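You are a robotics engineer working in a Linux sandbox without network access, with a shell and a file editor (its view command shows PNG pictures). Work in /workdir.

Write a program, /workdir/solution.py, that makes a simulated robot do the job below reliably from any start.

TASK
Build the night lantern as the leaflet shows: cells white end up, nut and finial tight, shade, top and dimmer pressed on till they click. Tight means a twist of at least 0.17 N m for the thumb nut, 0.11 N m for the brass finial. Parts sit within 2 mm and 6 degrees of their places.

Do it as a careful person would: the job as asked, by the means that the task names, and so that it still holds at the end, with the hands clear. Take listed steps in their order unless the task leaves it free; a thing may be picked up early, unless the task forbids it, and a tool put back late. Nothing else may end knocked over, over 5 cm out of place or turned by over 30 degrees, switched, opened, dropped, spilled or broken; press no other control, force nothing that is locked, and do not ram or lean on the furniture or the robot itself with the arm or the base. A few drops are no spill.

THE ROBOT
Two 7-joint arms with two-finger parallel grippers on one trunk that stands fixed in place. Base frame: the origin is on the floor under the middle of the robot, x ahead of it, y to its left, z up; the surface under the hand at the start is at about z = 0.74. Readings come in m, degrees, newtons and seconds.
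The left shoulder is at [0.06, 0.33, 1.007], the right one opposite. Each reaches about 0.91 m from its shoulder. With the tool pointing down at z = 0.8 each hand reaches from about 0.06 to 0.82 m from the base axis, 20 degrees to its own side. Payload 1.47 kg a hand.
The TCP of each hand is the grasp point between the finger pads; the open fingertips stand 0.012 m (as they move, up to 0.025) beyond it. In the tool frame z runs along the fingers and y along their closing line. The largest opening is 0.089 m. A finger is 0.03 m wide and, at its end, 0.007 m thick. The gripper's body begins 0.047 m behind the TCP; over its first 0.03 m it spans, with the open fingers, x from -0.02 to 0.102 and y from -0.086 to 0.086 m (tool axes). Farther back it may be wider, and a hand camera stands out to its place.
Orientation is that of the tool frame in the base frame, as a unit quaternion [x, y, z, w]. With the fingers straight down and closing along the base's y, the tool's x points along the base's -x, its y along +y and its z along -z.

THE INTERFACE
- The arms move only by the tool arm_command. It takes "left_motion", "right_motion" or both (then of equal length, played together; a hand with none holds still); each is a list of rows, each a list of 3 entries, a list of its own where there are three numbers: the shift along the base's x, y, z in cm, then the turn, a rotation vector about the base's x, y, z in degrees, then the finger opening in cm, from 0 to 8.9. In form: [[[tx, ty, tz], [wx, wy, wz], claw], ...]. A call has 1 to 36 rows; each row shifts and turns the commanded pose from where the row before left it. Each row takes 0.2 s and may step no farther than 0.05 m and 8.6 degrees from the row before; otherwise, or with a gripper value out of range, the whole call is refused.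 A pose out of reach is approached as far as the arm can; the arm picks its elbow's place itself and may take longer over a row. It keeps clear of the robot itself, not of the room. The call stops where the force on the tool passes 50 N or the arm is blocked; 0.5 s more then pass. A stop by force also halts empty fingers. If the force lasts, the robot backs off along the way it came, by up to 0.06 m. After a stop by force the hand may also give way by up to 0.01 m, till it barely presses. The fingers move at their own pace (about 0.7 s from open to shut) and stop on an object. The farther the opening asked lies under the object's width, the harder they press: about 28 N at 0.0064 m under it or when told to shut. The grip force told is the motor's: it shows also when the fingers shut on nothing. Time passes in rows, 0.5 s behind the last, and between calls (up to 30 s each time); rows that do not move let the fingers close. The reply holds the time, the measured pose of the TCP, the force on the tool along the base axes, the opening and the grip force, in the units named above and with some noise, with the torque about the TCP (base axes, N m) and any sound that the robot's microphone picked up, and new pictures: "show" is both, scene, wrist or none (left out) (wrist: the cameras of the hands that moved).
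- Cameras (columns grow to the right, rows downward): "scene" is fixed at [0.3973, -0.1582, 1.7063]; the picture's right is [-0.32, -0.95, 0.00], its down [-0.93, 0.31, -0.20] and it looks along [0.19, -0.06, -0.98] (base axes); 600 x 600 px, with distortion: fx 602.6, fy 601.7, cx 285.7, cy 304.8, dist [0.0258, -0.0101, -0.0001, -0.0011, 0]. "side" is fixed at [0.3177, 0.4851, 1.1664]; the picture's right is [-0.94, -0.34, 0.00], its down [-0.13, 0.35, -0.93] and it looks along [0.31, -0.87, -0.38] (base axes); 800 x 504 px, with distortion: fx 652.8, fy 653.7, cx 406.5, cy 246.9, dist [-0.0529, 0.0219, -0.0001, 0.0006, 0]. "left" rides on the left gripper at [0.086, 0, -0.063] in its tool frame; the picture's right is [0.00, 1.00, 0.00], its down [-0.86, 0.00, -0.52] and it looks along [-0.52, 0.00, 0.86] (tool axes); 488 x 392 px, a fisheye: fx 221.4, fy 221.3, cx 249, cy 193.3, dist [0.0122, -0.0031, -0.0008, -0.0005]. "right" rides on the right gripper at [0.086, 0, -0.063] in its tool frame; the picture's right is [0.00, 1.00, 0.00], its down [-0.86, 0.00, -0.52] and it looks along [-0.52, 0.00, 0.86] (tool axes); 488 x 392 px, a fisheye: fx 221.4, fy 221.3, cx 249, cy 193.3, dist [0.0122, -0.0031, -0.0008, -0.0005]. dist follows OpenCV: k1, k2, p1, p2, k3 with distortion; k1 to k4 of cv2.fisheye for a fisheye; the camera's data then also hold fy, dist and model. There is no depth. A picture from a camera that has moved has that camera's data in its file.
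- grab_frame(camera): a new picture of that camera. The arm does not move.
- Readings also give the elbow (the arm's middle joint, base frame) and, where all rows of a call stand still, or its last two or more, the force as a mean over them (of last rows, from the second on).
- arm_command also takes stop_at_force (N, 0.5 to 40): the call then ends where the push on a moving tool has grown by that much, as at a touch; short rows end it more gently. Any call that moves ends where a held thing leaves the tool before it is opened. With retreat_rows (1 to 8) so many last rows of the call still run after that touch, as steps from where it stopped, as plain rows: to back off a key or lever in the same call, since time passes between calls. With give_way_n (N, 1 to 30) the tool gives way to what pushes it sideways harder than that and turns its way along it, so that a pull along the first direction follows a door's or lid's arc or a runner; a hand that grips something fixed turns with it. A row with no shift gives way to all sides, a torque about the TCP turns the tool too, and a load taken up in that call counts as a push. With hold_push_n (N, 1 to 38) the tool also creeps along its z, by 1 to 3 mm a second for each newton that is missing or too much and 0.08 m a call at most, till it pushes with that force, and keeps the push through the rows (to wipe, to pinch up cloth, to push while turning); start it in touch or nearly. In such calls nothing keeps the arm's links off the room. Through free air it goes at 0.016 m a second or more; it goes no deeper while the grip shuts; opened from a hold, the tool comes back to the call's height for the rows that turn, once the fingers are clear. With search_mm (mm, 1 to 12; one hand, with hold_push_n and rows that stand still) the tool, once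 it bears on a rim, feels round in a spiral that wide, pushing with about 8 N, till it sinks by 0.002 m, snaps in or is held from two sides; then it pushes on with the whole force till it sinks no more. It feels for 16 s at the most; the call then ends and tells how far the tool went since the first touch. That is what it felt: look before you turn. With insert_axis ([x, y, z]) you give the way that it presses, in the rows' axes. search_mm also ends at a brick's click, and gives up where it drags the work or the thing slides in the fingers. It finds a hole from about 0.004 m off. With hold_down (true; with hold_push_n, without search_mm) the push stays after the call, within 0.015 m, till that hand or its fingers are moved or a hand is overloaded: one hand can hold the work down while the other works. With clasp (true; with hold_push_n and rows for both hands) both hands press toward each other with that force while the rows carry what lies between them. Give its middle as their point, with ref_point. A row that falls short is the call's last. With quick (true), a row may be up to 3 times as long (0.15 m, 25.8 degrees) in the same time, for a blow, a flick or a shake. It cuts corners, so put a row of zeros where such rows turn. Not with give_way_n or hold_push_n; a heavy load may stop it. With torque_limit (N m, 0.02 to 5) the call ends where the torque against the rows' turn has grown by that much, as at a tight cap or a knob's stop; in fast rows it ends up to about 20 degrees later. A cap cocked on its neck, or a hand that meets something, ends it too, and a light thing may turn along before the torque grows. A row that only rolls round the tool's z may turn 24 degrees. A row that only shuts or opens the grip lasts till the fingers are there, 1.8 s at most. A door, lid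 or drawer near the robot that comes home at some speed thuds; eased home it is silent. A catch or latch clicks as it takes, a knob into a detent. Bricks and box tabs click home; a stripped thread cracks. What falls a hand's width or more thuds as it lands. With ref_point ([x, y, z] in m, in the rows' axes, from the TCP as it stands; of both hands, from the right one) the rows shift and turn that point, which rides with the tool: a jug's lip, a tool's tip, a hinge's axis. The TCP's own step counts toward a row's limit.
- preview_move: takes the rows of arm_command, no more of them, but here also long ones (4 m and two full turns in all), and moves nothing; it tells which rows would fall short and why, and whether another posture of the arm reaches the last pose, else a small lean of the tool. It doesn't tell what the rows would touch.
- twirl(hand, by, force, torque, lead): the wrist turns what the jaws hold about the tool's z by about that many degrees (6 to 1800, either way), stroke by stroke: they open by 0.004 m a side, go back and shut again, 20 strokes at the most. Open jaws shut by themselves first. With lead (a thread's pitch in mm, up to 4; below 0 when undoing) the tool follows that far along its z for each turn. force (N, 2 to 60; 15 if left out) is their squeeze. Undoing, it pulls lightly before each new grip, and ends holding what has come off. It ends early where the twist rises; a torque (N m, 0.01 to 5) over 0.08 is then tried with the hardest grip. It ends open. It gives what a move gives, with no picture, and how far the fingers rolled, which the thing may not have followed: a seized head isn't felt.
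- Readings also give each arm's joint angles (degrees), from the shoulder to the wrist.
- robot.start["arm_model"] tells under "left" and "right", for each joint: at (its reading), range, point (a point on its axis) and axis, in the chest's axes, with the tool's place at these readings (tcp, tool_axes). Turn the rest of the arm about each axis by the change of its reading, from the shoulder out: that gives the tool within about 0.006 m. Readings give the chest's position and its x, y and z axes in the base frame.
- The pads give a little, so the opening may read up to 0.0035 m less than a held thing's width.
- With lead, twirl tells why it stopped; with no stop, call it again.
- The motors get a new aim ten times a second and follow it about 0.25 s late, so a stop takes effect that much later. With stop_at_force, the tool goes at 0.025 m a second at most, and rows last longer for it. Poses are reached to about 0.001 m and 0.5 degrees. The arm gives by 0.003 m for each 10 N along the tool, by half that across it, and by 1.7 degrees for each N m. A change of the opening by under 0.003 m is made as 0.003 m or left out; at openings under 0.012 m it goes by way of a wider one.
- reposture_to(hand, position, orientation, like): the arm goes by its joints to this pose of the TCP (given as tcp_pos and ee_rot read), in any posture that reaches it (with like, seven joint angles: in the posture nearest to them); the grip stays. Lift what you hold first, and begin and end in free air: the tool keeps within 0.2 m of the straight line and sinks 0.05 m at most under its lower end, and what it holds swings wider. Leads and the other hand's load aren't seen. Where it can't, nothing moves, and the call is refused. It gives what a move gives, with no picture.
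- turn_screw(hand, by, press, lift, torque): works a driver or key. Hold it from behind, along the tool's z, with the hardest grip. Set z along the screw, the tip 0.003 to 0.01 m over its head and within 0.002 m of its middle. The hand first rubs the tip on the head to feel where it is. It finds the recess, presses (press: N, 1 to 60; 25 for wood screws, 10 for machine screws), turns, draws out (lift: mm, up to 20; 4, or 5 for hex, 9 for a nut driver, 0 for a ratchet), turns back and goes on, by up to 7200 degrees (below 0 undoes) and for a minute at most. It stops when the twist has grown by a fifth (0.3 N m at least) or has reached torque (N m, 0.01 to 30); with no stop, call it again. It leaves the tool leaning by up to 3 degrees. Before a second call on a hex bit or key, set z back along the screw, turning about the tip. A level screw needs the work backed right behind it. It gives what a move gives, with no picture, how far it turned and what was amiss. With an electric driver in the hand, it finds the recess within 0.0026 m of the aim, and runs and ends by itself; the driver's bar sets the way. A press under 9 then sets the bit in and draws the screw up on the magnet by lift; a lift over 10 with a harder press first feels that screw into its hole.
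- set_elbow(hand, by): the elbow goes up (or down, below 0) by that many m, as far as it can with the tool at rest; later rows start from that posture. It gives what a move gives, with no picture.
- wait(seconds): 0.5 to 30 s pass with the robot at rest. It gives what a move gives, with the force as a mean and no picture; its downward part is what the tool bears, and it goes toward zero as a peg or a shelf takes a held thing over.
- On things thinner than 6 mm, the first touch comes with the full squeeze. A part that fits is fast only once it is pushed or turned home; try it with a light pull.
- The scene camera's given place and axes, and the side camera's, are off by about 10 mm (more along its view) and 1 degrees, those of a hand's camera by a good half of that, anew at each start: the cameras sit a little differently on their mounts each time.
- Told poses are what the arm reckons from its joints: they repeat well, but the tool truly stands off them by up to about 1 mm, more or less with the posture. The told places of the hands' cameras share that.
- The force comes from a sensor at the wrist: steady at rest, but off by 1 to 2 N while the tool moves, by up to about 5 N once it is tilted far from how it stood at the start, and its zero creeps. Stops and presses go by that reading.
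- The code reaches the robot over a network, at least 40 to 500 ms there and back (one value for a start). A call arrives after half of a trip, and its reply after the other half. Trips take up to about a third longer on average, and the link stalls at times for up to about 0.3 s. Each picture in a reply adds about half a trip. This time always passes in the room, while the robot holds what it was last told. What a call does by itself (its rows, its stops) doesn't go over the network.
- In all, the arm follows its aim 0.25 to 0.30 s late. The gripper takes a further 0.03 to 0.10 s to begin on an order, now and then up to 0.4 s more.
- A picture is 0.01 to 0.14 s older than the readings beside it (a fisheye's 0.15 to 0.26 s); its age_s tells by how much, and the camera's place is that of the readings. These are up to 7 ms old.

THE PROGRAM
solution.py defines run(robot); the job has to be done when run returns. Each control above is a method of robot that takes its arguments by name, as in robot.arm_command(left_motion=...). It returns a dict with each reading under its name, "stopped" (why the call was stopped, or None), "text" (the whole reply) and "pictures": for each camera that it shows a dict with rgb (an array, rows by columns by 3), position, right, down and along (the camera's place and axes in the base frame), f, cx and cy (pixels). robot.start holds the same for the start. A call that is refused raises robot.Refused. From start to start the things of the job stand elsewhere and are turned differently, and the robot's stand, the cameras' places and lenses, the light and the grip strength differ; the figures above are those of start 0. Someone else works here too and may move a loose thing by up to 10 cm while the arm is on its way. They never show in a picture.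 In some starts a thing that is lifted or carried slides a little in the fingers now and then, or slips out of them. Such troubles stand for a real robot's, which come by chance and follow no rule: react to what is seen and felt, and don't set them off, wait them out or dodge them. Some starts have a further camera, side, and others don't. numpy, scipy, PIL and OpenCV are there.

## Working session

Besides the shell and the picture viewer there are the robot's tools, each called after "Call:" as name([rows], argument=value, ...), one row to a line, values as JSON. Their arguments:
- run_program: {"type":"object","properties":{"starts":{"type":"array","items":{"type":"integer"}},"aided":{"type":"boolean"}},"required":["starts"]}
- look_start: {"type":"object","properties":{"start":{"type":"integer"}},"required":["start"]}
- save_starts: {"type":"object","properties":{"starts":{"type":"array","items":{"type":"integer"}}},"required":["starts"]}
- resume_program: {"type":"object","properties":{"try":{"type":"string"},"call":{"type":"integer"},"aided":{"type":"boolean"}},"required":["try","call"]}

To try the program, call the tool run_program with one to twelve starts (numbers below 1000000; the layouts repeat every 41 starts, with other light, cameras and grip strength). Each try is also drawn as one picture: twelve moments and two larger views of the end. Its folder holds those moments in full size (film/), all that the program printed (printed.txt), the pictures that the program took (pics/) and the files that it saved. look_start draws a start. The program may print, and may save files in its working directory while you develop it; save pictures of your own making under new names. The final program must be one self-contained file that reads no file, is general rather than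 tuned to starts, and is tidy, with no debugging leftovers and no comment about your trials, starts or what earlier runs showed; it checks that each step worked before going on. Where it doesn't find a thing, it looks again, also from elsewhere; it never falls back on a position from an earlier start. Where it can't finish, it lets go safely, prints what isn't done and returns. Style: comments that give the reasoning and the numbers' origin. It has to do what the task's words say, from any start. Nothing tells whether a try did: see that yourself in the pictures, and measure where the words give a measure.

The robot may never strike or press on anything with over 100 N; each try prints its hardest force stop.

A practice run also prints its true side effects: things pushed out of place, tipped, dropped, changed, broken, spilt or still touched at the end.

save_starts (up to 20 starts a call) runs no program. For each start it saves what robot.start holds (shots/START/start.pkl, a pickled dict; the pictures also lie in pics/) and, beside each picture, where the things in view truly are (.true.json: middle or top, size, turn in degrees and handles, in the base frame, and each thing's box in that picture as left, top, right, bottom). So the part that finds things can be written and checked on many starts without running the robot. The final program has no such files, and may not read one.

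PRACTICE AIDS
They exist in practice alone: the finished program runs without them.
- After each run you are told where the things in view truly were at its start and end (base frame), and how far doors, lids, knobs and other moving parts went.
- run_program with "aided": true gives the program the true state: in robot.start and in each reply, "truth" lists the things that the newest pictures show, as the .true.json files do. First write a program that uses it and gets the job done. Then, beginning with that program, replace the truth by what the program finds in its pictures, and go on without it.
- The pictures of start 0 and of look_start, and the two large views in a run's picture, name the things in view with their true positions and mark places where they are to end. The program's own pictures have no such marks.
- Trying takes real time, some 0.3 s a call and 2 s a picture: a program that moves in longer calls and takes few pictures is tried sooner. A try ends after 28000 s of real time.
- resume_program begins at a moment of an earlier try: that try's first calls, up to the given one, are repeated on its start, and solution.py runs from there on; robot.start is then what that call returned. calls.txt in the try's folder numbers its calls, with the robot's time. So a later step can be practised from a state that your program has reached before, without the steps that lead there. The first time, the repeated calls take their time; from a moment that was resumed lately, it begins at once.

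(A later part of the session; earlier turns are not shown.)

```bash
cd /workdir; cat src/l_build.py
```

```text
# ---- Building ----

# Where to try when a part lands on a rim, in the tool's x and y (mm). The parts have 0.55 to
# 1 mm of play; the fingers centre them along y, so x comes first.
PECKS = [(0, 0), (0.8, 0), (-0.8, 0), (0, 0.8), (0, -0.8), (1.3, 0.7), (-1.3, -0.7), (1.3, -0.7), (-1.3, 0.7)]
TIGHT = {"nut": 0.17, "finial": 0.11}  # N m, as the task gives them
PITCH, TURNS = 1 * MM, 6  # of both threads
LOOSE = ("lower", "let fall")  # parts that only lie in their places
PATIENCE = 10  # troubles in a row with one part before the job is given up


class Builder:
    """Puts the lantern together; the right hand does the work."""

    def __init__(self, robot):
        self.room = Room()
        self.arm, left = Arm(robot, "right", self.room), Arm(robot, "left", self.room)
        self.arm.other, left.other = left, self.arm
        self.scout = Scout(self.arm, [arm.view_in(robot.start) for arm in (self.arm, left)])
        self.handler, self.helper = Handler(self.arm, self.scout), Helper(left)
        self.done = 0  # steps of the leaflet
        self.offered = False  # whether the next part has been brought over its place

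    @property
    def to_do(self):
        return [name for name, _ in STEPS[self.done:]]

    def missing(self, name):
        """Whether fewer such parts are known to be on the table than are still needed."""
        return sum(t.name == name for t in self.scout.loose) < self.to_do.count(name)

    def build(self):
        scout, room = self.scout, self.room
        troubles, look_round = 0, True
        while self.to_do and troubles < PATIENCE:
            name, at = STEPS[self.done]
            self.arm.retries = self.helper.arm.retries = troubles
            try:
                self.clear_hands()
                if look_round:
                    scout.survey(self.to_do, spread=(1.0, 1.0, 0.6, 1.25)[troubles % 4])
                    note("survey", len(scout.loose), len(self.to_do), self.arm.mount / MM)
                    look_round = False
                if len(scout.lantern) == 1 and not scout.easy(scout.foot.position):
                    self.handler.bring_closer(scout.foot)  # the hand could not work all round it there
                if not (troubles and self.missing(name) and self.resume(name, at)):
                    self.mount(name, at)
                self.done, self.offered, troubles = self.done + 1, False, 0
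                room.tallest = SHAPES["shade"].height + 3 * MM  # the foot is no longer a loose thing
            except Trouble as trouble:
                print(f"{name}: {trouble}")
                troubles += 1
                look_round = look_round or isinstance(trouble, Astray) or troubles % 3 == 0
                if isinstance(trouble, Dropped):
                    scout.fallen.add(name)
                if self.offered:  # the part may be left on the lantern, as high as its rim
                    room.things = [t for t in room.things if t in scout.lantern or gap(t, scout.foot) > -0.01]
                    room.unsure = [Thing(name, scout.foot.placed(at * MM + UP * FITS[name].entry))]

    def clear_hands(self):
        """Get the hands empty and up to the height for travel, whatever they were doing."""
        arm = self.arm
        at_lantern = arm.load is not None and arm.load.name != "foot" and gap(arm.carried(), self.scout.foot) < 0
        if at_lantern and self.holds():
            self.room.things.remove(self.handler.let_go())  # pulling harder would lift the lantern
        if arm.load is None and arm.asked == 0:
            arm.grip(arm.opening + RELEASE)
        arm.rise()
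        self.helper.leave()
        if arm.load is not None:
            self.handler.set_down(arm.position)

    def withdraw(self):
        """Leave the hands empty and well clear of everything."""
        arm = self.arm
        with suppress(Trouble):
            self.clear_hands()
        with suppress(Trouble):
            self.helper.leave()
        with suppress(Trouble):
            if arm.load is not None:  # no good place was found for it: put it down where it is
                arm.rows(-UP * (self.height + 0.01), step=5 * MM, stop_at_force=3)
                self.handler.let_go()
                arm.rise()
        with suppress(Trouble):
            arm.travel(np.array([0.38, self.room.wall + 0.25, 1.05]), tool_axes(arm.side))

    def stances(self, name, at):
        """The (side, offset) pairs with which the fingers keep clear of what is on the lantern."""
        arm, foot = self.arm, self.scout.foot
        if name == "collar":  # the fingers end beside the dimmer, not on it
            pin = bearing(foot.rotation @ PIN)
            return [(side, 0.0) for side in arm.sides() if abs(wrap(side - pin, 180)) < 45]
        if FITS[name].finish == "screw":  # the last joint, which ends near 170 degrees, is wound back for a long turn
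            wound = -110 + 35 * (arm.retries % 3)
            wrists = {side: joints[6] for side in arm.sides()
                      for joints in islice(arm.postures(foot.position + UP * 0.15, tool_axes(side)), 1)}
            return [(side, 0.0) for side in sorted(wrists, key=lambda side: abs(wrists[side] - wound))]
        if not at.any():
            return [(side, 0.0) for side in arm.sides()]
        # Cells and dimmer are held near the fingers' inner edge, away from the other cells and the barrel.
        outward = bearing(foot.rotation @ at)
        offset, leeway = (7 * MM, (0, 8, -8)) if name == "cell" else (5 * MM, (0, 15, -15, 30, -30))
        return [(outward + flip + degrees, offset if flip else -offset) for flip in (0, 180) for degrees in leeway]

    def plan_stance(self, part, at, offset=None):
        """How the hand stands to hold the part at its place: side, offset, the place above and the joints there."""
        stances = [s for s in self.stances(part.name, at) if offset in (None, s[1])]
        poses = [grasp(part, side, offset=shift) for side, shift in stances]
        on_lantern = [t for t in self.room.things
                      if gap(t, self.scout.foot) < 0 and (t in self.scout.lantern or t.name == part.name)]
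        i, top, joints = self.arm.way_down(poses, FITS[part.name].width + FINGER_ROOM, on_lantern)
        return *stances[i], top, joints

    def seated(self, name, at):
        """The part where it belongs. What guides it may itself stand a little off the foot's axis."""
        fit, scout = FITS[name], self.scout
        guide = next(t for t in scout.lantern if t.name == fit.onto)
        return Thing(name, np.r_[guide.placed(at * MM)[:2], TABLE_Z + fit.seat])

    def sight_lantern(self, name, at, side):
        scout, fit = self.scout, FITS[name]
        view = scout.sight(scout.foot, side, scout.foot.placed(at * MM + UP * fit.entry))
        guide = next(t for t in scout.lantern if t.name == fit.onto)
        if guide is not scout.foot:
            seen = guide.copy()
            contrast = refine(seen, [view], ON_TABLE, [t for t in scout.occluders if t is not guide])
            note("guide", (seen.position - guide.position)[:2] / MM, (seen.position - scout.foot.position)[:2] / MM, contrast)
            if contrast > SEEN:
                guide.position = seen.position
        return view

    def mount(self, name, at):
        """Fetch a part and put it on."""
        note("MOUNT", name)
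        part = self.find(name)
        self.offered, self.room.unsure = gap(part, self.scout.foot) < 0, []
        _, offset, _, _ = self.plan_stance(self.seated(name, at), at)
        self.fetch(part, offset)
        side, _, _, _ = self.plan_stance(self.seated(name, at), at, offset)
        self.sight_lantern(name, at, side)
        seat = self.seated(name, at)
        side, _, top, joints = self.plan_stance(seat, at, offset)
        self.offered = True
        self.approach(name, top, side, joints)
        self.enter(seat)
        self.finish(seat)

    def seek_on_lantern(self, name, at):
        """Look all round the lantern for a part; returns it, if seen, and whether it is in line with its seat."""
        scout, fit = self.scout, FITS[name]
        side = self.stances(name, at)[0][0]
        views = [self.sight_lantern(name, at, side)]
        part = self.seated(name, at)
        entry = part.middle + UP * (fit.entry - fit.seat)
        for s in sorted(side + np.array([0, 120, 240]), key=self.arm.wrist_turn):
            eye = entry + heading(s) * 0.08 + UP * (0.12 + part.shape.height / 2)
            with suppress(NoWay):
                views.append(scout.view_from(eye, [s, s + 30, s - 30]))
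        snap(part, views, np.arange(-2 * MM, fit.entry - fit.seat + 4 * MM, MM)[:, None] * FREE[2], scout.lantern)
        snap(part, views, slides(4 * MM), scout.lantern)
        refine(part, views, FREE[:3], scout.lantern)
        reach = (scout.foot.shape.radius - part.shape.radius) * np.array([1, 1, 0])  # farther out it would fall off
        highest = max(t.position[2] + t.shape.height for t in scout.lantern) - TABLE_Z + part.bound + 4 * MM
        low, high = scout.foot.position - reach + UP * 0.02, scout.foot.position + reach + UP * highest
        askew = perches(name, entry, low, high, views, scout.lantern)
        merit, best = best_fit([part], askew, views, scout.lantern, UP)
        note("on lantern", name, best is part, (best.middle - scout.foot.position) / MM, best.tilt, bearing(best.axis), merit)
        # The part scores 0.12 to 0.37, those below it up to 0.14. It is ever likelier to be here
        # while the table does not show it.
        if merit < max(0.08, 0.17 - 0.03 * scout.misses):
            return None, False
        scout.misses = 0
        return best, best is part

    def resume(self, name, at):
        """After a trouble the part may be on the lantern. In line with its seat, it is finished from there."""
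        arm, scout, fit = self.arm, self.scout, FITS[name]
        part, in_line = self.seek_on_lantern(name, at)
        self.room.unsure = []
        if part is None:
            return False
        self.offered, seat = True, self.seated(name, at)
        if not in_line:  # it is fetched like any fallen part
            self.room.things.append(part)
            return False
        if fit.finish in LOOSE and np.linalg.norm(part.position - seat.position) < 2.5 * MM:
            scout.lantern.append(seat)
            self.room.things.append(seat)
            return True
        self.room.things.append(part)
        side, offset, top, joints = self.plan_stance(part, at)
        arm.spread(fit.width + FINGER_ROOM)
        self.approach(name, top, side, joints)
        self.handler.take(part, grasp(part, side, offset=offset)[0])
        if not self.is_in(seat):
            raise Trouble("it lies on the rim")
        self.finish(seat)
        return True

    def approach(self, name, above, side, joints):
        self.arm.travel(above, tool_axes(side), joints)
        if name == "finial":
            self.helper.hold(self.scout.lantern[-1])

    def finish(self, seat):
        """Take a part that has entered home, and let go of it."""
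        arm, finish = self.arm, FITS[seat.name].finish
        {"lower": self.lower, "let fall": self.lower, "press": self.press, "screw": self.screw}[finish](seat)
        part = self.handler.let_go()
        part.position, part.rotation = seat.position, seat.rotation
        arm.rise()
        self.helper.leave()
        if finish in LOOSE:  # the others have clicked or got tight
            self.inspect(part)
        elif self.room.clicks < self.clicks_due(seat):
            raise Trouble("a snap fit has sprung")
        self.scout.lantern.append(part)

    def find(self, name):
        scout = self.scout
        if self.missing(name):
            return scout.hunt(name, scout.search.hints(name), scout.guess)
        return min((t for t in scout.loose if t.name == name),  # one that has fallen on the lantern is in the way there
                   key=lambda t: (gap(t, scout.foot) > 0, np.linalg.norm(t.position - self.arm.model.shoulder)))

    def fetch(self, part, offset):
        """Take a part with the hand upright, standing it up or bringing it closer first where need be."""
        handler = self.handler
        for _ in range(5):  # from upside down it takes two turns; it may be hemmed in, and it may topple again
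            if part.tilt > 5:
                part = handler.stand_up(part)
            elif not handler.can_take(part, handler.grips(part, offset=offset)):
                part = handler.bring_closer(part)
            else:
                return handler.pick(part, handler.grips, offset=offset)
        raise Trouble("it cannot be taken upright")

    @property
    def height(self):
        """The load's underside above the table."""
        return self.arm.carried().position[2] - TABLE_Z

    def bring(self, point, **options):
        """Move the load's underside to a point."""
        return self.arm.move(point - self.arm.aim_axes @ self.arm.load.position, **options)

    def enter(self, seat):
        """Get the load past the rim that it has to clear."""
        arm, fit = self.arm, FITS[seat.name]
        if not (self.handler.check_load() and fit.lowest < arm.load.position[2] - tip_reach(fit.width) < fit.highest):
            raise Trouble("it has slid in the fingers")
        entry, axes = seat.position + UP * (fit.entry - fit.seat), arm.aim_axes
        for x, y in PECKS:
            place = entry + axes @ [x * MM, y * MM, 0]
            if self.bring(place + UP * 0.005, stop_at_force=3)["stopped"]:
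                raise Trouble("it met something on the way down")
            if self.bring(place - UP * 0.005, step=1 * MM, stop_at_force=2.5)["stopped"]:
                if seat.name == "dimmer" and not self.is_in(seat):  # this push would tip a larger part in the fingers
                    arm.rows(still=6, hold_push_n=8, search_mm=3)
                else:
                    arm.rows(still=3, hold_push_n=3)  # a chamfer may still draw it in
            note("peck", x, y, (arm.carried().position - entry) / MM, arm.force)
            if self.is_in(seat):
                return
            arm.go(arm.aim + UP * (fit.entry + 0.007 - self.height), axes)
        raise Trouble("it does not go in")

    def is_in(self, seat):
        """Whether the load has sunk past its rim or, if it has a thread, whether that holds."""
        fit = FITS[seat.name]
        if fit.finish != "screw":
            return self.height < fit.entry - 0.002
        self.stroke(seat, 165, hold_push_n=4, torque_limit=0.1)  # if it had only just caught, it would come off
        return self.holds()

    def holds(self):
        """Whether the load resists a pull of 3.5 N; the foot weighs 8.6 N."""
        arm, before = self.arm, self.height
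        for _ in range(20):  # the arm springs by 0.7 mm for each newton, and it may be pushing still
            arm.rows(UP * 1.5 * MM, still=2)
            if self.height > before + 2 * MM or arm.force[2] < -3.5:
                break
        note("pull", (self.height - before) / MM, self.height / MM, arm.force)
        return self.height < before + 2 * MM

    def lower(self, seat):
        arm, fit = self.arm, FITS[seat.name]
        # Over the collar's seat the palm would meet the post, so the collar falls the last 5 mm.
        end = fit.seat + 0.005 if fit.finish == "let fall" else fit.seat
        arm.rows(UP * (end - self.height - (0.003 if fit.finish == "lower" else 0)), step=3 * MM, stop_at_force=4)
        note("lowered", self.height / MM - end / MM, arm.force)
        if self.height > end + 0.006:  # less may be a slide in the fingers; the look afterwards tells
            raise Trouble("it stopped short of its seat")

    def clicks_due(self, seat):
        return sum(FITS[t.name].finish == "press" for t in self.scout.lantern + [seat])

    def press(self, seat):
        """Push ever harder until every snap fit up to this part has clicked, also one that has sprung again."""
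        room, due = self.room, self.clicks_due(seat)
        arm = self.helper.arm if seat.name == "finial" else self.arm  # the finial would slide in the fingers
        for force in (12, 18, 24, 30):
            if room.clicks < due:
                arm.rows(still=6, hold_push_n=force, insert_axis=[0, 0, -1])
                note("press", force, self.height / MM - FITS[seat.name].seat / MM, arm.force, room.clicks)
        if room.clicks < due and not self.holds():  # two clicks may have sounded as one
            raise Trouble("it did not click")
        room.clicks = due

    def screw(self, seat):
        """Run it down in long strokes, then tighten it slowly."""
        left, turned = min(self.height - FITS[seat.name].seat, TURNS * PITCH), 0.0
        while True:
            self.regrip(seat, max(0, left - PITCH * turned / 360))
            reply, degrees = self.stroke(seat, 315, hold_push_n=4, torque_limit=0.1)
            turned += degrees
            note("stroke", degrees, turned, self.height / MM, reply["right_moment"], reply["stopped"])
            if reply["stopped"]:
                break
            if turned > 1.5 * TURNS * 360:
                raise Trouble("it turns without getting tight")
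        # The fingers slip round the nut at 0.24 to 0.34 N m, so each new hold asks for less margin.
        if not any(self.tighten(seat, margin) for margin in (1.4, 1.25, 1.15)):
            raise Trouble("it does not get tight")

    def tighten(self, seat, margin):
        """Turn by 4 degrees at a time; returns whether the wrist has felt the margin times the twist asked.

        Part of that twist may be rubbing, so it goes on for 30 degrees more, or up to twice the twist asked.
        The foot's own weight keeps it from turning along. A harder push would slide the fingers down."""
        arm = self.arm
        zero, twists, felt = self.regrip(seat, 0), [0.0], [0.0]
        for _ in range(int(min(160, arm.roll_room(1, arm.load_width, self.scout.lantern)) / 4)):
            self.press(seat)
            arm.rows(swing=arm.aim_axes[:, 2] * np.radians(4), still=1, hold_push_n=2)
            note("twist", arm.twist - zero, arm.opening / MM, self.height / MM, arm.force)
            twists.append((arm.twist - zero) / TIGHT[seat.name])
            felt.append(np.mean(twists[-2:]))  # single readings scatter by 0.03 N m
            if felt[-1] > 2 or max(felt[:-7], default=0) > margin:
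                break
        return max(felt) > margin

    def stroke(self, seat, most, **options):
        """Turn the load clockwise. The jolt of a thread catching can spring the shade, which would then turn along."""
        arm = self.arm
        self.press(seat)
        room = arm.roll_room(1, arm.load_width, self.scout.lantern)
        if not room:
            raise NoWay("the wrist has no room to turn")
        reply, degrees = arm.roll(min(most, room), **options)
        self.press(seat)
        return reply, degrees

    def regrip(self, seat, height):
        """Let go, turn the hand back and take hold again; steps of 45 degrees land on the nut's flats.

        The thread has drawn the hand toward its axis, so the hand stays over the place where it let go.
        Returns the twist that the wrist reads with the fingers free."""
        arm, part = self.arm, self.handler.let_go()
        part.position[2], part.rotation = seat.position[2] + height, seat.rotation
        arm.go(*grasp(part, arm.side))
        back = arm.roll_room(-1, arm.asked, self.scout.lantern + [part]) // 45 * 45
        if back:
            arm.roll(-back)
            arm.go(*grasp(part, arm.side))
        zero = arm.twist
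        self.handler.close_on(part)
        return zero

    def inspect(self, part):
        """Look whether a part that has been let go lies in its place."""
        rise, contrast = shift_along(part, self.arm.look(), UP, [t for t in self.room.things if t is not part])
        if contrast < SEEN or not -6 * MM < rise < 3 * MM:
            raise Trouble("it does not lie in its place")


def run(robot):
    builder = Builder(robot)
    try:
        builder.build()
    except Trouble as trouble:
        print(trouble)
    finally:
        builder.withdraw()
    print(f"Not done: {', '.join(builder.to_do)}." if builder.to_do else "The lantern is built.")
```

```bash
cd /workdir; cat src/k_handle.py src/k_helper.py src/h_arm.py
```

```text
# ---- Handling parts ----

FINGER_ROOM = 0.012  # the fingers open this much wider than the part that they go round
RELEASE = 0.008  # and this much to let go of it


def pinch(thing, point, width, side, lean, offset=0.0):
    """The tool's pose that has a point of the thing 4 mm behind the fingertips and `offset` along the tool's x."""
    axes = tool_axes(side, lean)
    sine, cosine = np.abs(axes[2, [0, 2]])
    floor = max(TABLE_Z, thing.placed(thing.shape.skin)[:, 2].min())
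    room = point[2] - floor - 0.002 - 0.004 * cosine  # the fingers stay 2 mm off what it rests on
    if lean:  # they take a low part near their low corner
        offset = -np.sign(lean) * np.clip(0.015 - room / sine, 0, 0.011)
    lift = max(0, (0.015 - abs(offset)) * sine - room)
    return point + UP * lift - axes @ [offset, 0, tip_reach(width) - 0.004], axes


def grasp(thing, side, lean=0.0, offset=0.0):
    """The tool's pose for holding a part where it is meant to be held."""
    fit = FITS[thing.name]
    return pinch(thing, thing.placed(UP * (fit.tips + 0.004)), fit.width, side, lean, offset)


class Handler:
    """Picks parts up, watches them in the fingers and sets them down."""

    def __init__(self, arm, scout):
        self.arm, self.scout, self.room = arm, scout, arm.room

    def has_room(self, thing):
        """Whether the upright hand would fit round a standing part."""
        skin = hand_skin(FITS[thing.name].width + FINGER_ROOM)
        poses = (grasp(thing, side) for side in range(0, 360, 30))
        return any(self.room.headroom(skin @ axes.T + position, 0.012) >= 0 for position, axes in poses)

    def grips(self, thing, leans=(0,), offset=0.0):
        """The widths and poses with which a part can be taken where it is meant to be held."""
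        width = 2 * thing.shape.radius if thing.tilt > 5 else FITS[thing.name].width
        for lean in leans:
            sides = self.arm.sides()
            if 5 < thing.tilt < 175:  # across its axis, and so that leaning the other way raises it
                sides = [bearing(thing.axis) + 180 * (lean > 0)]
            yield width, [grasp(thing, side, lean, offset) for side in sides]

    @staticmethod
    def rough_grips(thing):
        """The same for taking it anyhow: by its sides or its ends, off its middle, a little askew."""
        for skew, quarter in product((0, 20, -20), (0, 2, 1, 3)):
            side = bearing(thing.axis) + 90 * quarter + skew
            length, width, _ = np.ptp(thing.placed(thing.shape.skin) @ tool_axes(side), axis=0)
            if width + FINGER_ROOM < OPEN:  # 8 mm from its end, or with its middle 4 mm within the fingers' edge
                points = [(lean, thing.middle + way * heading(side) * max(length / 2 - 0.008, 0 if lean else 0.011))
                          for lean in (0, 20, -20, 35, -35, 50) for way in (0, 1, -1)]
                yield width, [pinch(thing, point, width, side, lean) for lean, point in points]

    def plan_grasp(self, thing, grips):
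        """The first grip that the hand can get down to: opening, position, axes, the place above and its joints."""
        lift = self.room.tallest + CARRY_MARGIN + 2 * MM
        for width, poses in grips:
            with suppress(NoWay):
                i, top, joints = self.arm.way_down(poses, width + FINGER_ROOM, [thing], lift)
                return width + FINGER_ROOM, *poses[i], top, joints
        raise NoWay(f"the hand cannot get at the {thing.name}")

    def can_take(self, thing, grips):
        with suppress(NoWay):
            return bool(self.plan_grasp(thing, grips))
        return False

    def pick(self, thing, grips, **options):
        arm = self.arm
        opening, _, axes, _, _ = self.plan_grasp(thing, grips(thing, **options))
        arm.spread(opening)
        self.scout.sight(thing, bearing(axes[:, 0]))
        opening, position, axes, top, joints = self.plan_grasp(thing, grips(thing, **options))
        arm.spread(opening)
        arm.travel(top, axes, joints)
        self.take(thing, position)
        arm.rise()

    def take(self, thing, position):
        """Sink to a position with the fingers round the thing, and close them."""
        arm = self.arm
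        if arm.move(position, stop_at_force=4)["stopped"]:
            if arm.force[1] > 2:  # a push from the wall's side
                self.room.nearer += 4 * MM
            raise Astray(f"the fingers met something at the {thing.name}")
        self.close_on(thing)

    def close_on(self, thing):
        arm = self.arm
        arm.grip(0)
        note("grip", thing.name, round(arm.side), round(angle_between(arm.axes[:, 2], -UP) / 5) * 5, arm.opening / MM)
        self.room.things = [t for t in self.room.things if t is not thing]
        # The fingers have turned a fallen part square to them, and pushed it to their middle.
        if 5 < thing.tilt < 175:
            thing.move(FREE[5] * np.radians(wrap(arm.side - bearing(thing.axis), 90)))
        across = np.ptp(thing.placed(thing.shape.skin) @ arm.axes[:, 1])
        narrowest = min(across, FITS[thing.name].width) - 4 * MM  # the pads give by up to 3.5 mm
        if not narrowest < arm.opening < across + 2 * MM:
            self.scout.guess = -thing.axis
            raise Astray(f"the fingers did not close on the {thing.name}")
        thing.position = thing.position - arm.axes[:, 1] * ((thing.middle - arm.position) @ arm.axes[:, 1])
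        self.scout.guess = UP
        arm.take_as_load(thing)

    def check_load(self):
        """Look whether the load is held as it should be, and take a slide along the fingers into its pose."""
        arm, view = self.arm, self.arm.look()
        slide, contrast = shift_along(arm.carried(), view, arm.axes[:, 2], self.room.things)
        if abs(slide) > 1.5 * MM:  # the fit's own scatter
            arm.load.position[2] += slide
        return contrast > 0.07  # the black dimmer gives 0.12 and more, a part that is held askew 0.03

    def let_go(self):
        """Open the fingers and return the part where it was held."""
        arm = self.arm
        if arm.force[2] > 2:  # or the hand would spring down
            arm.rows(still=5, hold_push_n=1)
        thing, arm.load = arm.carried(), None
        arm.grip(arm.load_width + RELEASE)
        arm.aim, arm.aim_axes = arm.position, arm.axes
        self.room.things.append(thing)
        return thing

    def set_down(self, near, leans=None):
        """Put the load on a bare spot in easy reach, at a given lean or else as upright as the hand can lean."""
        arm, scout = self.arm, self.scout
        radius, axis = arm.load.bound if leans else arm.load.shape.radius, arm.load.axis
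        upright = np.degrees(np.arctan2(axis[0], -axis[2]))  # the lean at which it would stand
        leans = leans or [lean for lean in np.linspace(upright, 0, 1 + int(abs(upright) / 8)) if -41 < lean < 66]
        spots = scout.free_spots(radius, near, roomy=arm.load.name in scout.fallen - {"foot"})
        spots = (spot for spot in spots if self.has_room(Thing(arm.load.name, spot)))
        for lean, spot in product(leans, islice(spots, 10)):
            try:
                (_, axes), _, _ = self.plan_set_down(spot, lean)
                if scout.is_bare(spot, radius + 0.01, bearing(axes[:, 0])):
                    seen = self.check_load()
                    (position, axes), top, joints = self.plan_set_down(spot, lean)
                    arm.travel(top, axes, joints)
                    break
            except NoWay:
                continue
        else:
            raise NoWay(f"no place to set the {arm.load.name} down")
        if not arm.move(position + UP * 0.004, stop_at_force=3)["stopped"]:
            arm.move(position - UP * 0.016, step=1.5 * MM, stop_at_force=3)
        thing = self.let_go()
        fall = thing.position[2] - TABLE_Z
        note("set down", thing.name, lean, thing.tilt, fall / MM)
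        settled = thing.name == "foot" or seen and thing.name not in scout.fallen and thing.tilt < 5 and fall < 5 * MM
        if settled:
            thing.position[2], thing.rotation = TABLE_Z, about_z(bearing(thing.rotation[:, 0]))
        if thing.name == "foot":
            scout.lantern = [thing]
        arm.rise()
        if thing.name == "foot":
            scout.measure_foot()
        if settled:
            return thing
        self.room.things.remove(thing)
        return scout.hunt(thing.name, [np.r_[thing.middle[:2], TABLE_Z]], thing.axis)

    def plan_set_down(self, spot, lean):
        """The pose in which the load, or a leaning finger first, is about to touch the table, and the way to it."""
        arm, axes = self.arm, tool_axes(0, lean)
        lowest = (arm.skin(arm.load_width) @ axes[2]).min()
        if (arm.load.placed(arm.load.shape.skin) @ axes[2]).min() - lowest > 0.018:
            raise NoWay("it would fall too far")
        poses = []
        for side in arm.sides():
            axes = tool_axes(side, lean)
            poses.append((np.r_[(spot - axes @ arm.load.middle)[:2], TABLE_Z + MM - lowest], axes))
        i, top, joints = arm.way_down(poses, arm.load_width + RELEASE)
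        return poses[i], top, joints

    def move(self, thing, leans):
        """Put a part on a better spot. One that is hemmed in is taken anyhow and put down as it lay."""
        if self.can_take(thing, self.grips(thing, leans)):
            self.pick(thing, self.grips, leans=leans)
            return self.set_down(thing.position)
        self.pick(thing, self.rough_grips)
        return self.set_down(thing.position, [np.degrees(np.arcsin(self.arm.axes[2, 0]))])

    def bring_closer(self, thing):
        """Move a part that the upright hand cannot take or work on, leaning the hand as little as will do."""
        return self.move(thing, (0, 15, -15, 25, -25, 35, -35, 50))

    def stand_up(self, thing):
        """Take a fallen part with the hand leaning one way, and put it down leaning the other."""
        return self.move(thing, (-35, 60, -25, 50, -15, 35, 0, 15))


PARK = np.array([0.42, 0.42, 1.10])  # the left hand's place, out of the right arm's way


class Helper:
    """The left hand. The top turns in its snap fit at 0.06 N m, so it has to be held while the finial goes on."""

    def __init__(self, arm):
        self.arm, self.room = arm, arm.room
        self.standby = None  # where it came in from, for as long as it is at the lantern

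    def plan(self, top):
        """The grip on the top's rim, and the place and joints from which a straight way leads there.

        The hand is nearly level with its camera down, so that all of it stays under the right one."""
        arm, rim = self.arm, top.placed(UP * 0.005)  # the pads then end 9 mm under the right hand's fingertips
        toward = bearing(arm.model.shoulder - rim)
        lantern = [t for t in self.room.things + self.room.unsure if gap(t, top) < 0]
        for degrees in (-30, -15, -45, 15, -60, 30):  # straight on, the wrist would be at its stop
            axes = tool_axes(toward + degrees, -80)
            position = rim - axes[:, 2] * (tip_reach(FITS["top"].width) - 0.008)
            standby = arm.above(position - axes[:, 2] * 0.08, axes, arm.asked)
            for joints in arm.postures(standby, axes):
                way = arm.model.follow(joints, position, axes, count=4)
                if (arm.spare(joints, arm.asked, CARRY_MARGIN) >= 0
                        and all(arm.model.within(q) and arm.spare(q, arm.asked, 0.008, lantern) >= 0 for q in way)):
                    return position, axes, standby, joints
        raise NoWay("the left hand cannot get at the top")

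    def hold(self, top):
        arm, width = self.arm, FITS["top"].width
        arm.spread(width + FINGER_ROOM)
        position, axes, standby, joints = self.plan(top)
        arm.travel(standby, axes, joints)
        self.standby = standby
        if arm.move(position, stop_at_force=5)["stopped"]:
            raise Astray("the left hand met something at the top")
        note("left at", arm.position / MM, arm.force, arm.joints)
        arm.grip(0, still=10, give_way_n=1.5)  # it centres itself by feel: 4 N would tip the lantern
        note("left holds", (arm.position - position) / MM, rotvec_of(arm.axes @ axes.T) * 57.3, arm.force, arm.opening / MM)
        if abs(arm.opening - width) > 3 * MM:
            raise Astray("the left hand did not close on the top")

    def leave(self):
        arm = self.arm
        if self.standby is not None:
            arm.grip(FITS["top"].width + FINGER_ROOM)
            arm.go(self.standby)
            self.standby = None
        if np.linalg.norm(arm.position - PARK) > 0.01:
            arm.travel(PARK, tool_axes(0))

OPEN = 0.089


def tool_axes(side, lean=0.0):
    """The tool pointing down with its camera at the bearing `side`; a lean raises the camera."""
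    c, s = np.cos(np.radians(lean)), np.sin(np.radians(lean))
    x, z = heading(side) * c + UP * s, heading(side) * s - UP * c
    return np.c_[x, np.cross(z, x), z]


def box_skin(low, high, spacing):
    """Points on the faces of a box."""
    lines = [np.linspace(a, b, 2 + int((b - a) / spacing)) for a, b in zip(low, high)]
    points = np.stack(np.meshgrid(*lines), -1).reshape(-1, 3)
    return points[(np.isclose(points, low) | np.isclose(points, high)).any(1)]


@lru_cache(maxsize=None)
def skin_at(millimetres):
    opening = millimetres * MM
    wide = max(0.055, opening / 2 + 0.042)  # the links: 86 mm as told when open
    body = [((-0.020, -wide, -0.085), (0.020, wide, -0.047)),
            ((-0.060, -0.052, -0.150), (0.040, 0.052, -0.085)),  # housing
            ((0.066, -0.018, -0.082), (0.102, 0.018, -0.047)),  # camera
            ((0.020, -0.008, -0.120), (0.080, 0.008, -0.070))]  # its bracket
    return np.vstack([box_skin(*b, 5 * MM) for b in finger_boxes(opening)] + [box_skin(*b, 9 * MM) for b in body])


def hand_skin(opening):
    """Points all over the gripper, in the tool frame."""
    return skin_at(round(opening / MM))


class Kinematics:
    """An arm's joints, from the model that the robot tells."""

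    def __init__(self, start, hand):
        model, chest = start["arm_model"][hand], np.array(start["chest position"])
        self.inward = 1 if hand == "right" else -1  # along y; the arms mirror each other
        self.at = np.array(model["at"])
        self.range = np.array(model["range"])
        self.points, self.axes = np.array(model["point"]) + chest, unit(np.array(model["axis"]))
        self.tcp, self.tool = np.array(model["tcp"]) + chest, np.array(model["tool_axes"]).T
        self.shoulder = self.points[0]

    def forward(self, joints):
        """The joints' points and axes, and the tool's position and axes."""
        rotation, shift = np.eye(3), np.zeros(3)
        points, axes = np.empty((7, 3)), np.empty((7, 3))
        for i, change in enumerate(np.radians(joints - self.at)):
            points[i], axes[i] = rotation @ self.points[i] + shift, rotation @ self.axes[i]
            step = turn(axes[i] * change)
            rotation, shift = step @ rotation, step @ (shift - points[i]) + points[i]
        return points, axes, rotation @ self.tcp + shift, rotation @ self.tool

    def swivel(self, points):
        """Degrees that the elbow leans inward, about the line from shoulder to wrist."""
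        line, elbow = unit(points[4] - points[0]), points[3] - points[0]
        up = unit(UP - line * line[2])
        return self.inward * np.degrees(np.arctan2(elbow @ np.cross(up, line), elbow @ up))

    def step(self, joints, position, rotation):
        """Jacobian and pose error at these joints."""
        points, axes, tcp, tool = self.forward(joints)
        jacobian = np.vstack([np.cross(axes, tcp - points).T, axes.T])
        return jacobian, np.r_[position - tcp, cv2.Rodrigues(rotation @ tool.T)[0].ravel()], points, axes

    def solve(self, position, rotation, swivel):
        """Joints for a pose with the elbow at `swivel`, or None."""
        if np.linalg.norm(position - 0.25 * rotation[:, 2] - self.shoulder) > 0.73:
            return None  # the wrist, 0.25 m behind the TCP, is beyond the stretched arm's 0.73 m
        toward = self.inward * bearing(position - self.points[0])
        # A typical posture for a tool that points down, turned toward the place.
        joints = np.array([toward - 2.2 * swivel, -45, 2.2 * swivel, 90, swivel, 70, 0.0])
        if abs(swivel) < 60:
            joints[[0, 2]] = toward - np.sign(swivel) * 110, np.sign(swivel) * 110
        if rotation[2, 2] > -0.2:  # for a level tool the wrist is turned over, or it would hang 0.11 m under it
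            joints[4:6] = 180, 55
        _, axes, _, tool = self.forward(joints)
        joints[6] = np.degrees(np.arctan2(np.cross(tool[:, 0], rotation[:, 0]) @ axes[6], tool[:, 0] @ rotation[:, 0]))
        for _ in range(25):
            jacobian, error, points, axes = self.step(joints, position, rotation)
            now = self.swivel(points)
            error = np.r_[error, np.radians(swivel - now)]
            if np.abs(error).max() < 1e-4:
                break
            row = np.zeros(7)
            for i in range(4):  # only the first four joints move elbow and wrist
                moved = points.copy()
                moved[i + 1:] += np.cross(axes[i], points[i + 1:] - points[i]) * 1e-4
                row[i] = np.radians(self.swivel(moved) - now) / 1e-4
            jacobian = np.vstack([jacobian, row])
            change = np.linalg.solve(jacobian.T @ jacobian + 1e-5 * np.eye(7), jacobian.T @ error)
            joints = joints + np.degrees(change) * min(1, 0.5 / np.abs(change).max())
        else:
            return None
        # The shoulder gives the same elbow in two ways. Changing over takes a wide swing, so each arm keeps to one.
        if joints[1] > 0 if self.inward > 0 else abs(wrap(joints[2])) > 90:
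            joints = joints * [1, -1, 1, 1, 1, 1, 1] + [180, 0, 180, 0, 0, 0, 0]
        return wrap(joints) if self.within(wrap(joints)) else None

    def within(self, joints, margin=10):
        # The elbow is straight at 21 degrees, and within 12 of that it hardly moves the hand;
        # folded beyond 162 the robot refuses the pose.
        return bool((joints > self.range[:, 0] + margin).all() and (joints < self.range[:, 1] - margin).all()
                    and 33 < joints[3] < 162)

    def follow(self, joints, position, rotation, count=8):
        """The postures along a straight move: the arm takes the least turn of its joints."""
        _, _, start, tool = self.forward(joints)
        swing, path = rotvec_of(rotation @ tool.T), []
        for s in np.linspace(0, 1, count + 1)[1:]:
            for _ in range(3):
                jacobian, error, _, _ = self.step(joints, start + s * (position - start), turn(s * swing) @ tool)
                change = jacobian.T @ np.linalg.solve(jacobian @ jacobian.T + 1e-4 * np.eye(6), error)
                joints = joints + np.degrees(change)
            path.append(joints)
        return path

    def balls(self, joints):
        """Centres and radii of balls that cover the links, as pictures of the arm show them.

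        The elbow's housing ends 0.135 m outward of its joint, the wrist's 0.125 m."""
        points, axes, tcp, tool = self.forward(joints)
        shoulder, elbow, wrist = points[0], points[3], points[4]
        out4, out6 = -self.inward * axes[3], -self.inward * axes[5]
        along = axes[4] * np.sign(axes[4] @ (wrist - elbow))
        flange = tcp - tool[:, 2] * 0.17
        chains = [(0.060, [shoulder, points[2]]),
                  (0.050, [elbow - 0.04 * out4, elbow + 0.09 * out4, wrist - 0.22 * along, wrist - 0.15 * along]),
                  (0.036, [wrist - 0.15 * along, wrist - 0.08 * along + 0.085 * out6, wrist + 0.09 * out6]),
                  (0.046, [wrist + 0.075 * out6, wrist - 0.01 * out6, tcp - tool[:, 2] * 0.255, flange])]
        centres = [np.vstack([np.linspace(a, b, 4) for a, b in zip(c, c[1:])]) for _, c in chains]
        return np.vstack(centres), np.concatenate([np.full(len(c), r) for c, (r, _) in zip(centres, chains)])
```

```bash
cd /workdir; cat dev/x10.py; tail -30 runs/*036*/*/printed.txt 2>/dev/null | cut -c1-200 || ls runs | tail; cat src/e_fit.py | sed -n 1,175p
```

```text
def note(*a): pass
np.set_printoptions(precision=1,suppress=True)
def run(robot):
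    room=Room(); arm=Arm(robot,'right',room); K=arm.model
    def show(t,r=None): print(t,round(K.swivel(K.forward(arm.joints)[0]),1),arm.joints,arm.position*1000,rotvec_of(arm.axes@axes.T)*57.3,r and (r['time_s'],r['right_elbow'],r['stopped'],'reach' in r['text']))
    for position,sw in ((np.array([0.52,-0.31,0.95]),26),(np.array([0.52,-0.31,0.95]),10),(np.array([0.40,-0.26,0.95]),12),(np.array([0.66,-0.25,0.95]),15)):
        axes=tool_axes(75); q=K.solve(position,axes,sw)
        try: r=arm.call('reposture_to',hand='right',position=position.tolist(),orientation=Rotation.from_matrix(axes).as_quat().tolist(),like=q.tolist()); show('rep',r)
        except NoWay as e: print(e); continue
        for by in (-0.02,-0.03):
            try: r=arm.call('set_elbow',hand='right',by=by); show(by,r)
            except NoWay as e: print(e)
        r=arm.rows(); show('still',r)


# ---- Fitting forms to pictures ----

def disc_of(radius):
    """The whole-numbered points within a radius."""
    span = np.arange(-round(radius), round(radius) + 1.0)
    points = np.stack(np.meshgrid(span, span), -1).reshape(-1, 2)
    return points[np.linalg.norm(points, axis=1) <= radius + 0.5]


def robust_step(jacobian, residuals, weights, spreads, scales):
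    """Least squares with a prior (`spreads`), heeding ever less what is off by more than the scale."""
    step = np.zeros(len(spreads))
    for scale in scales:
        w = weights / (1 + ((residuals - jacobian @ step) / scale) ** 2) ** 2
        weighted = jacobian.T * w
        step = np.linalg.solve(weighted @ jacobian + np.diag(np.power(spreads, -2.0)), weighted @ residuals)
    return step


class Outline:
    """The edges of a thing that a view shows, with their normals in the picture."""

    def __init__(self, view, thing, others=(), spacing=2.5):
        self.view, self.thing = view, thing
        points, tangents = thing.shape.edges(thing.local(view.eye), spacing * view.scale_at(thing.middle))
        seen = view.shows(thing.placed(points), [thing, *others])
        self.local, tangents = points[seen], tangents[seen] @ thing.rotation.T
        self.count = len(self.local)
        self.pixels = view.pixels(self.points)
        self.along = unit(view.pixels(self.points + tangents * 0.1 * MM) - self.pixels)
        self.normals = self.along[:, ::-1] * [1, -1]

    @property
    def points(self):
        return self.thing.placed(self.local)

    def contrast(self, shifts):
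        """Mean strength of the picture's edges under the outline, for shifts in pixels."""
        return self.view.contrast(self.pixels[:, None] + shifts, self.normals[:, None]).mean(0)

    def slide(self, reach):
        """Lay the outline where it fits the picture best, up to `reach` pixels away."""
        shifts = disc_of(reach)
        self.pixels = self.pixels + shifts[np.argmax(self.contrast(shifts))]

    def measure(self, reach):
        """Find the picture's edge next to each point, to a fraction of a pixel."""
        offsets = np.arange(-reach - 1, reach + 1.01, 0.5)
        line = self.pixels[:, None] + offsets[:, None] * self.normals[:, None]
        tone = sum(self.view.sample(self.view.tone, line + s * self.along[:, None], cv2.INTER_CUBIC)
                   for s in (-1.0, 0.0, 1.0)) / 3
        slope = np.linalg.norm((tone[:, 2:] - tone[:, :-2]) / tone.mean(1, keepdims=True), axis=-1)
        left, mid, right = slope[:, :-2], slope[:, 1:-1], slope[:, 2:]
        offsets = offsets[2:-2]
        merit = saturate(mid) * ((mid >= left) & (mid > right)) * np.exp(-0.5 * (offsets / reach) ** 2)
        rows, best = np.arange(self.count), merit.argmax(1)
        a, b, c = left[rows, best], mid[rows, best], right[rows, best]
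        offset = offsets[best] + np.clip(0.25 * (a - c) / np.minimum(a - 2 * b + c, -1e-9), -0.25, 0.25)
        self.found = self.pixels + offset[:, None] * self.normals
        self.weights = saturate(b) ** 2 * (merit[rows, best] > 0)

    def residuals(self):
        return np.einsum("ij,ij->i", self.found - self.view.pixels(self.points), self.normals)

    def slopes(self):
        """Pixels across each edge for a metre that its point moves along x, y and z."""
        moved = self.view.pixels(self.points[:, None] + np.eye(3) * 1e-5) - self.view.pixels(self.points)[:, None]
        return np.einsum("ikj,ij->ik", moved, self.normals) / 1e-5


# What a fit may change: rows of (shift, turn) in the base frame.
FREE = np.eye(6)
ON_TABLE = FREE[[0, 1]]
ON_TABLE_TURNING = FREE[[0, 1, 5]]


def outlines_of(thing, views, others=(), spacing=2.5):
    """The thing's outlines in the views that show enough of it from near enough."""
    near = (v for v in views if np.linalg.norm(v.eye - thing.middle) < 0.42)
    others = [t for t in others if t is not thing]
    return [o for o in (Outline(v, thing, others, spacing) for v in near) if o.count >= 8]


def mean_contrast(outlines):
    total = sum(o.count * float(o.contrast(np.zeros((1, 2)))[0]) for o in outlines)
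    return total / max(1, sum(o.count for o in outlines))


def snap(thing, views, steps, others=()):
    """Move the thing by that one of the small steps (shift, turn) which lays it best on the views' edges.

    Returns their mean contrast there."""
    total, outlines = np.zeros(len(steps)), outlines_of(thing, views, others, spacing=4.0)
    if not outlines:
        return 0.0
    for outline in outlines:
        points = outline.points[:, None]
        moved = points + steps[:, :3] + np.cross(steps[:, 3:], points - thing.middle)
        total += outline.count * outline.contrast(outline.view.pixels(moved) - outline.pixels[:, None])
    thing.move(steps[np.argmax(total)])
    return float(total.max() / sum(outline.count for outline in outlines))


def slides(reach):
    """Steps of a millimetre on the level, out to a reach."""
    return disc_of(reach / MM) * MM @ ON_TABLE


def refine(thing, views, freedom=ON_TABLE, others=(), reaches=(2.5, 1.5, 1.5)):
    """Fit the thing's pose to the edges in the views; returns their mean contrast."""
    outlines = []
    for reach in reaches:
        outlines = outlines_of(thing, views, others)
        if not outlines:
            return 0.0
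        for outline in outlines:
            outline.measure(reach)
        slopes = np.vstack([o.slopes() for o in outlines])
        levers = np.vstack([o.points for o in outlines]) - thing.middle
        jacobian = np.c_[slopes, np.cross(levers, slopes)] @ freedom.T
        residuals = np.concatenate([o.residuals() for o in outlines])
        weights = np.concatenate([o.weights for o in outlines])
        spreads = np.abs(freedom) @ ([0.01] * 3 + [0.2] * 3)  # a weak pull holds what the edges leave open
        step = robust_step(jacobian, residuals, weights, spreads, reach * np.array([1.0, 0.7, 0.5, 0.5]))
        thing.move(step @ freedom)
    return mean_contrast(outlines)


def shift_along(thing, view, way, others):
    """How far a picture shows the thing to be from its pose along one way, and its contrast there."""
    way, near, far = np.r_[way, 0, 0, 0][None], thing.copy(), thing.copy()
    snap(far, [view], np.arange(-18, 19)[:, None] * MM * way, others)
    contrasts = [refine(fit, [view], way, others) for fit in (near, far)]
    # Another edge must not be taken for it, nor grain for the black dimmer: the far fit has to be clearly better.
    seen, contrast = (far, contrasts[1]) if contrasts[1] > max(0.2, 1.25 * contrasts[0]) else (near, contrasts[0])
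    note("shift", thing.name, (seen.position - thing.position) @ way[0, :3] / MM, contrasts)
    return float((seen.position - thing.position) @ way[0, :3]), contrast


def calibrate(views, things, slack=0.0):
    """One round of fitting the camera's mount and the things' places on the table together.

    With a slack (m), each outline is first sought that far from where it is expected."""
    size = 6 + 3 * len(things) + 3 * len(views)
    jacobians, outlines = [], []
    for i, thing in enumerate(things):
        for outline in outlines_of(thing, views, things):
            view = outline.view
            if slack:
                outline.slide(slack / view.scale_at(thing.middle))
            outline.measure(2.0)
            slopes, jacobian = outline.slopes(), np.zeros((outline.count, size))
            jacobian[:, :6] = -np.c_[slopes @ view.told_axes, np.cross(outline.points - view.eye, slopes) @ view.axes]
            jacobian[:, 6 + 3 * i:][:, :3] = np.c_[slopes[:, :2], np.cross(outline.points - thing.middle, slopes)[:, 2]]
            jacobian[:, 6 + 3 * (len(things) + views.index(view)):][:, :3] = -slopes  # the arm's own error there
            jacobians.append(jacobian)
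            outlines.append(outline)
    if not outlines:
        return
    spreads = np.r_[[0.01] * 3, [0.003 if slack else 0.01] * 3,  # the mount, in m and rad
                    [0.01, 0.01, 0.1] * len(things), [0.3 * MM] * 3 * len(views)]
    step = robust_step(np.vstack(jacobians), np.concatenate([o.residuals() for o in outlines]),
                       np.concatenate([o.weights for o in outlines]), spreads, np.geomspace(2 + 2 * slack / MM, 1, 8))
    views[0].mount += step[:6]
    for i, thing in enumerate(things):
        thing.move(step[6 + 3 * i:][:3] @ ON_TABLE_TURNING)
```

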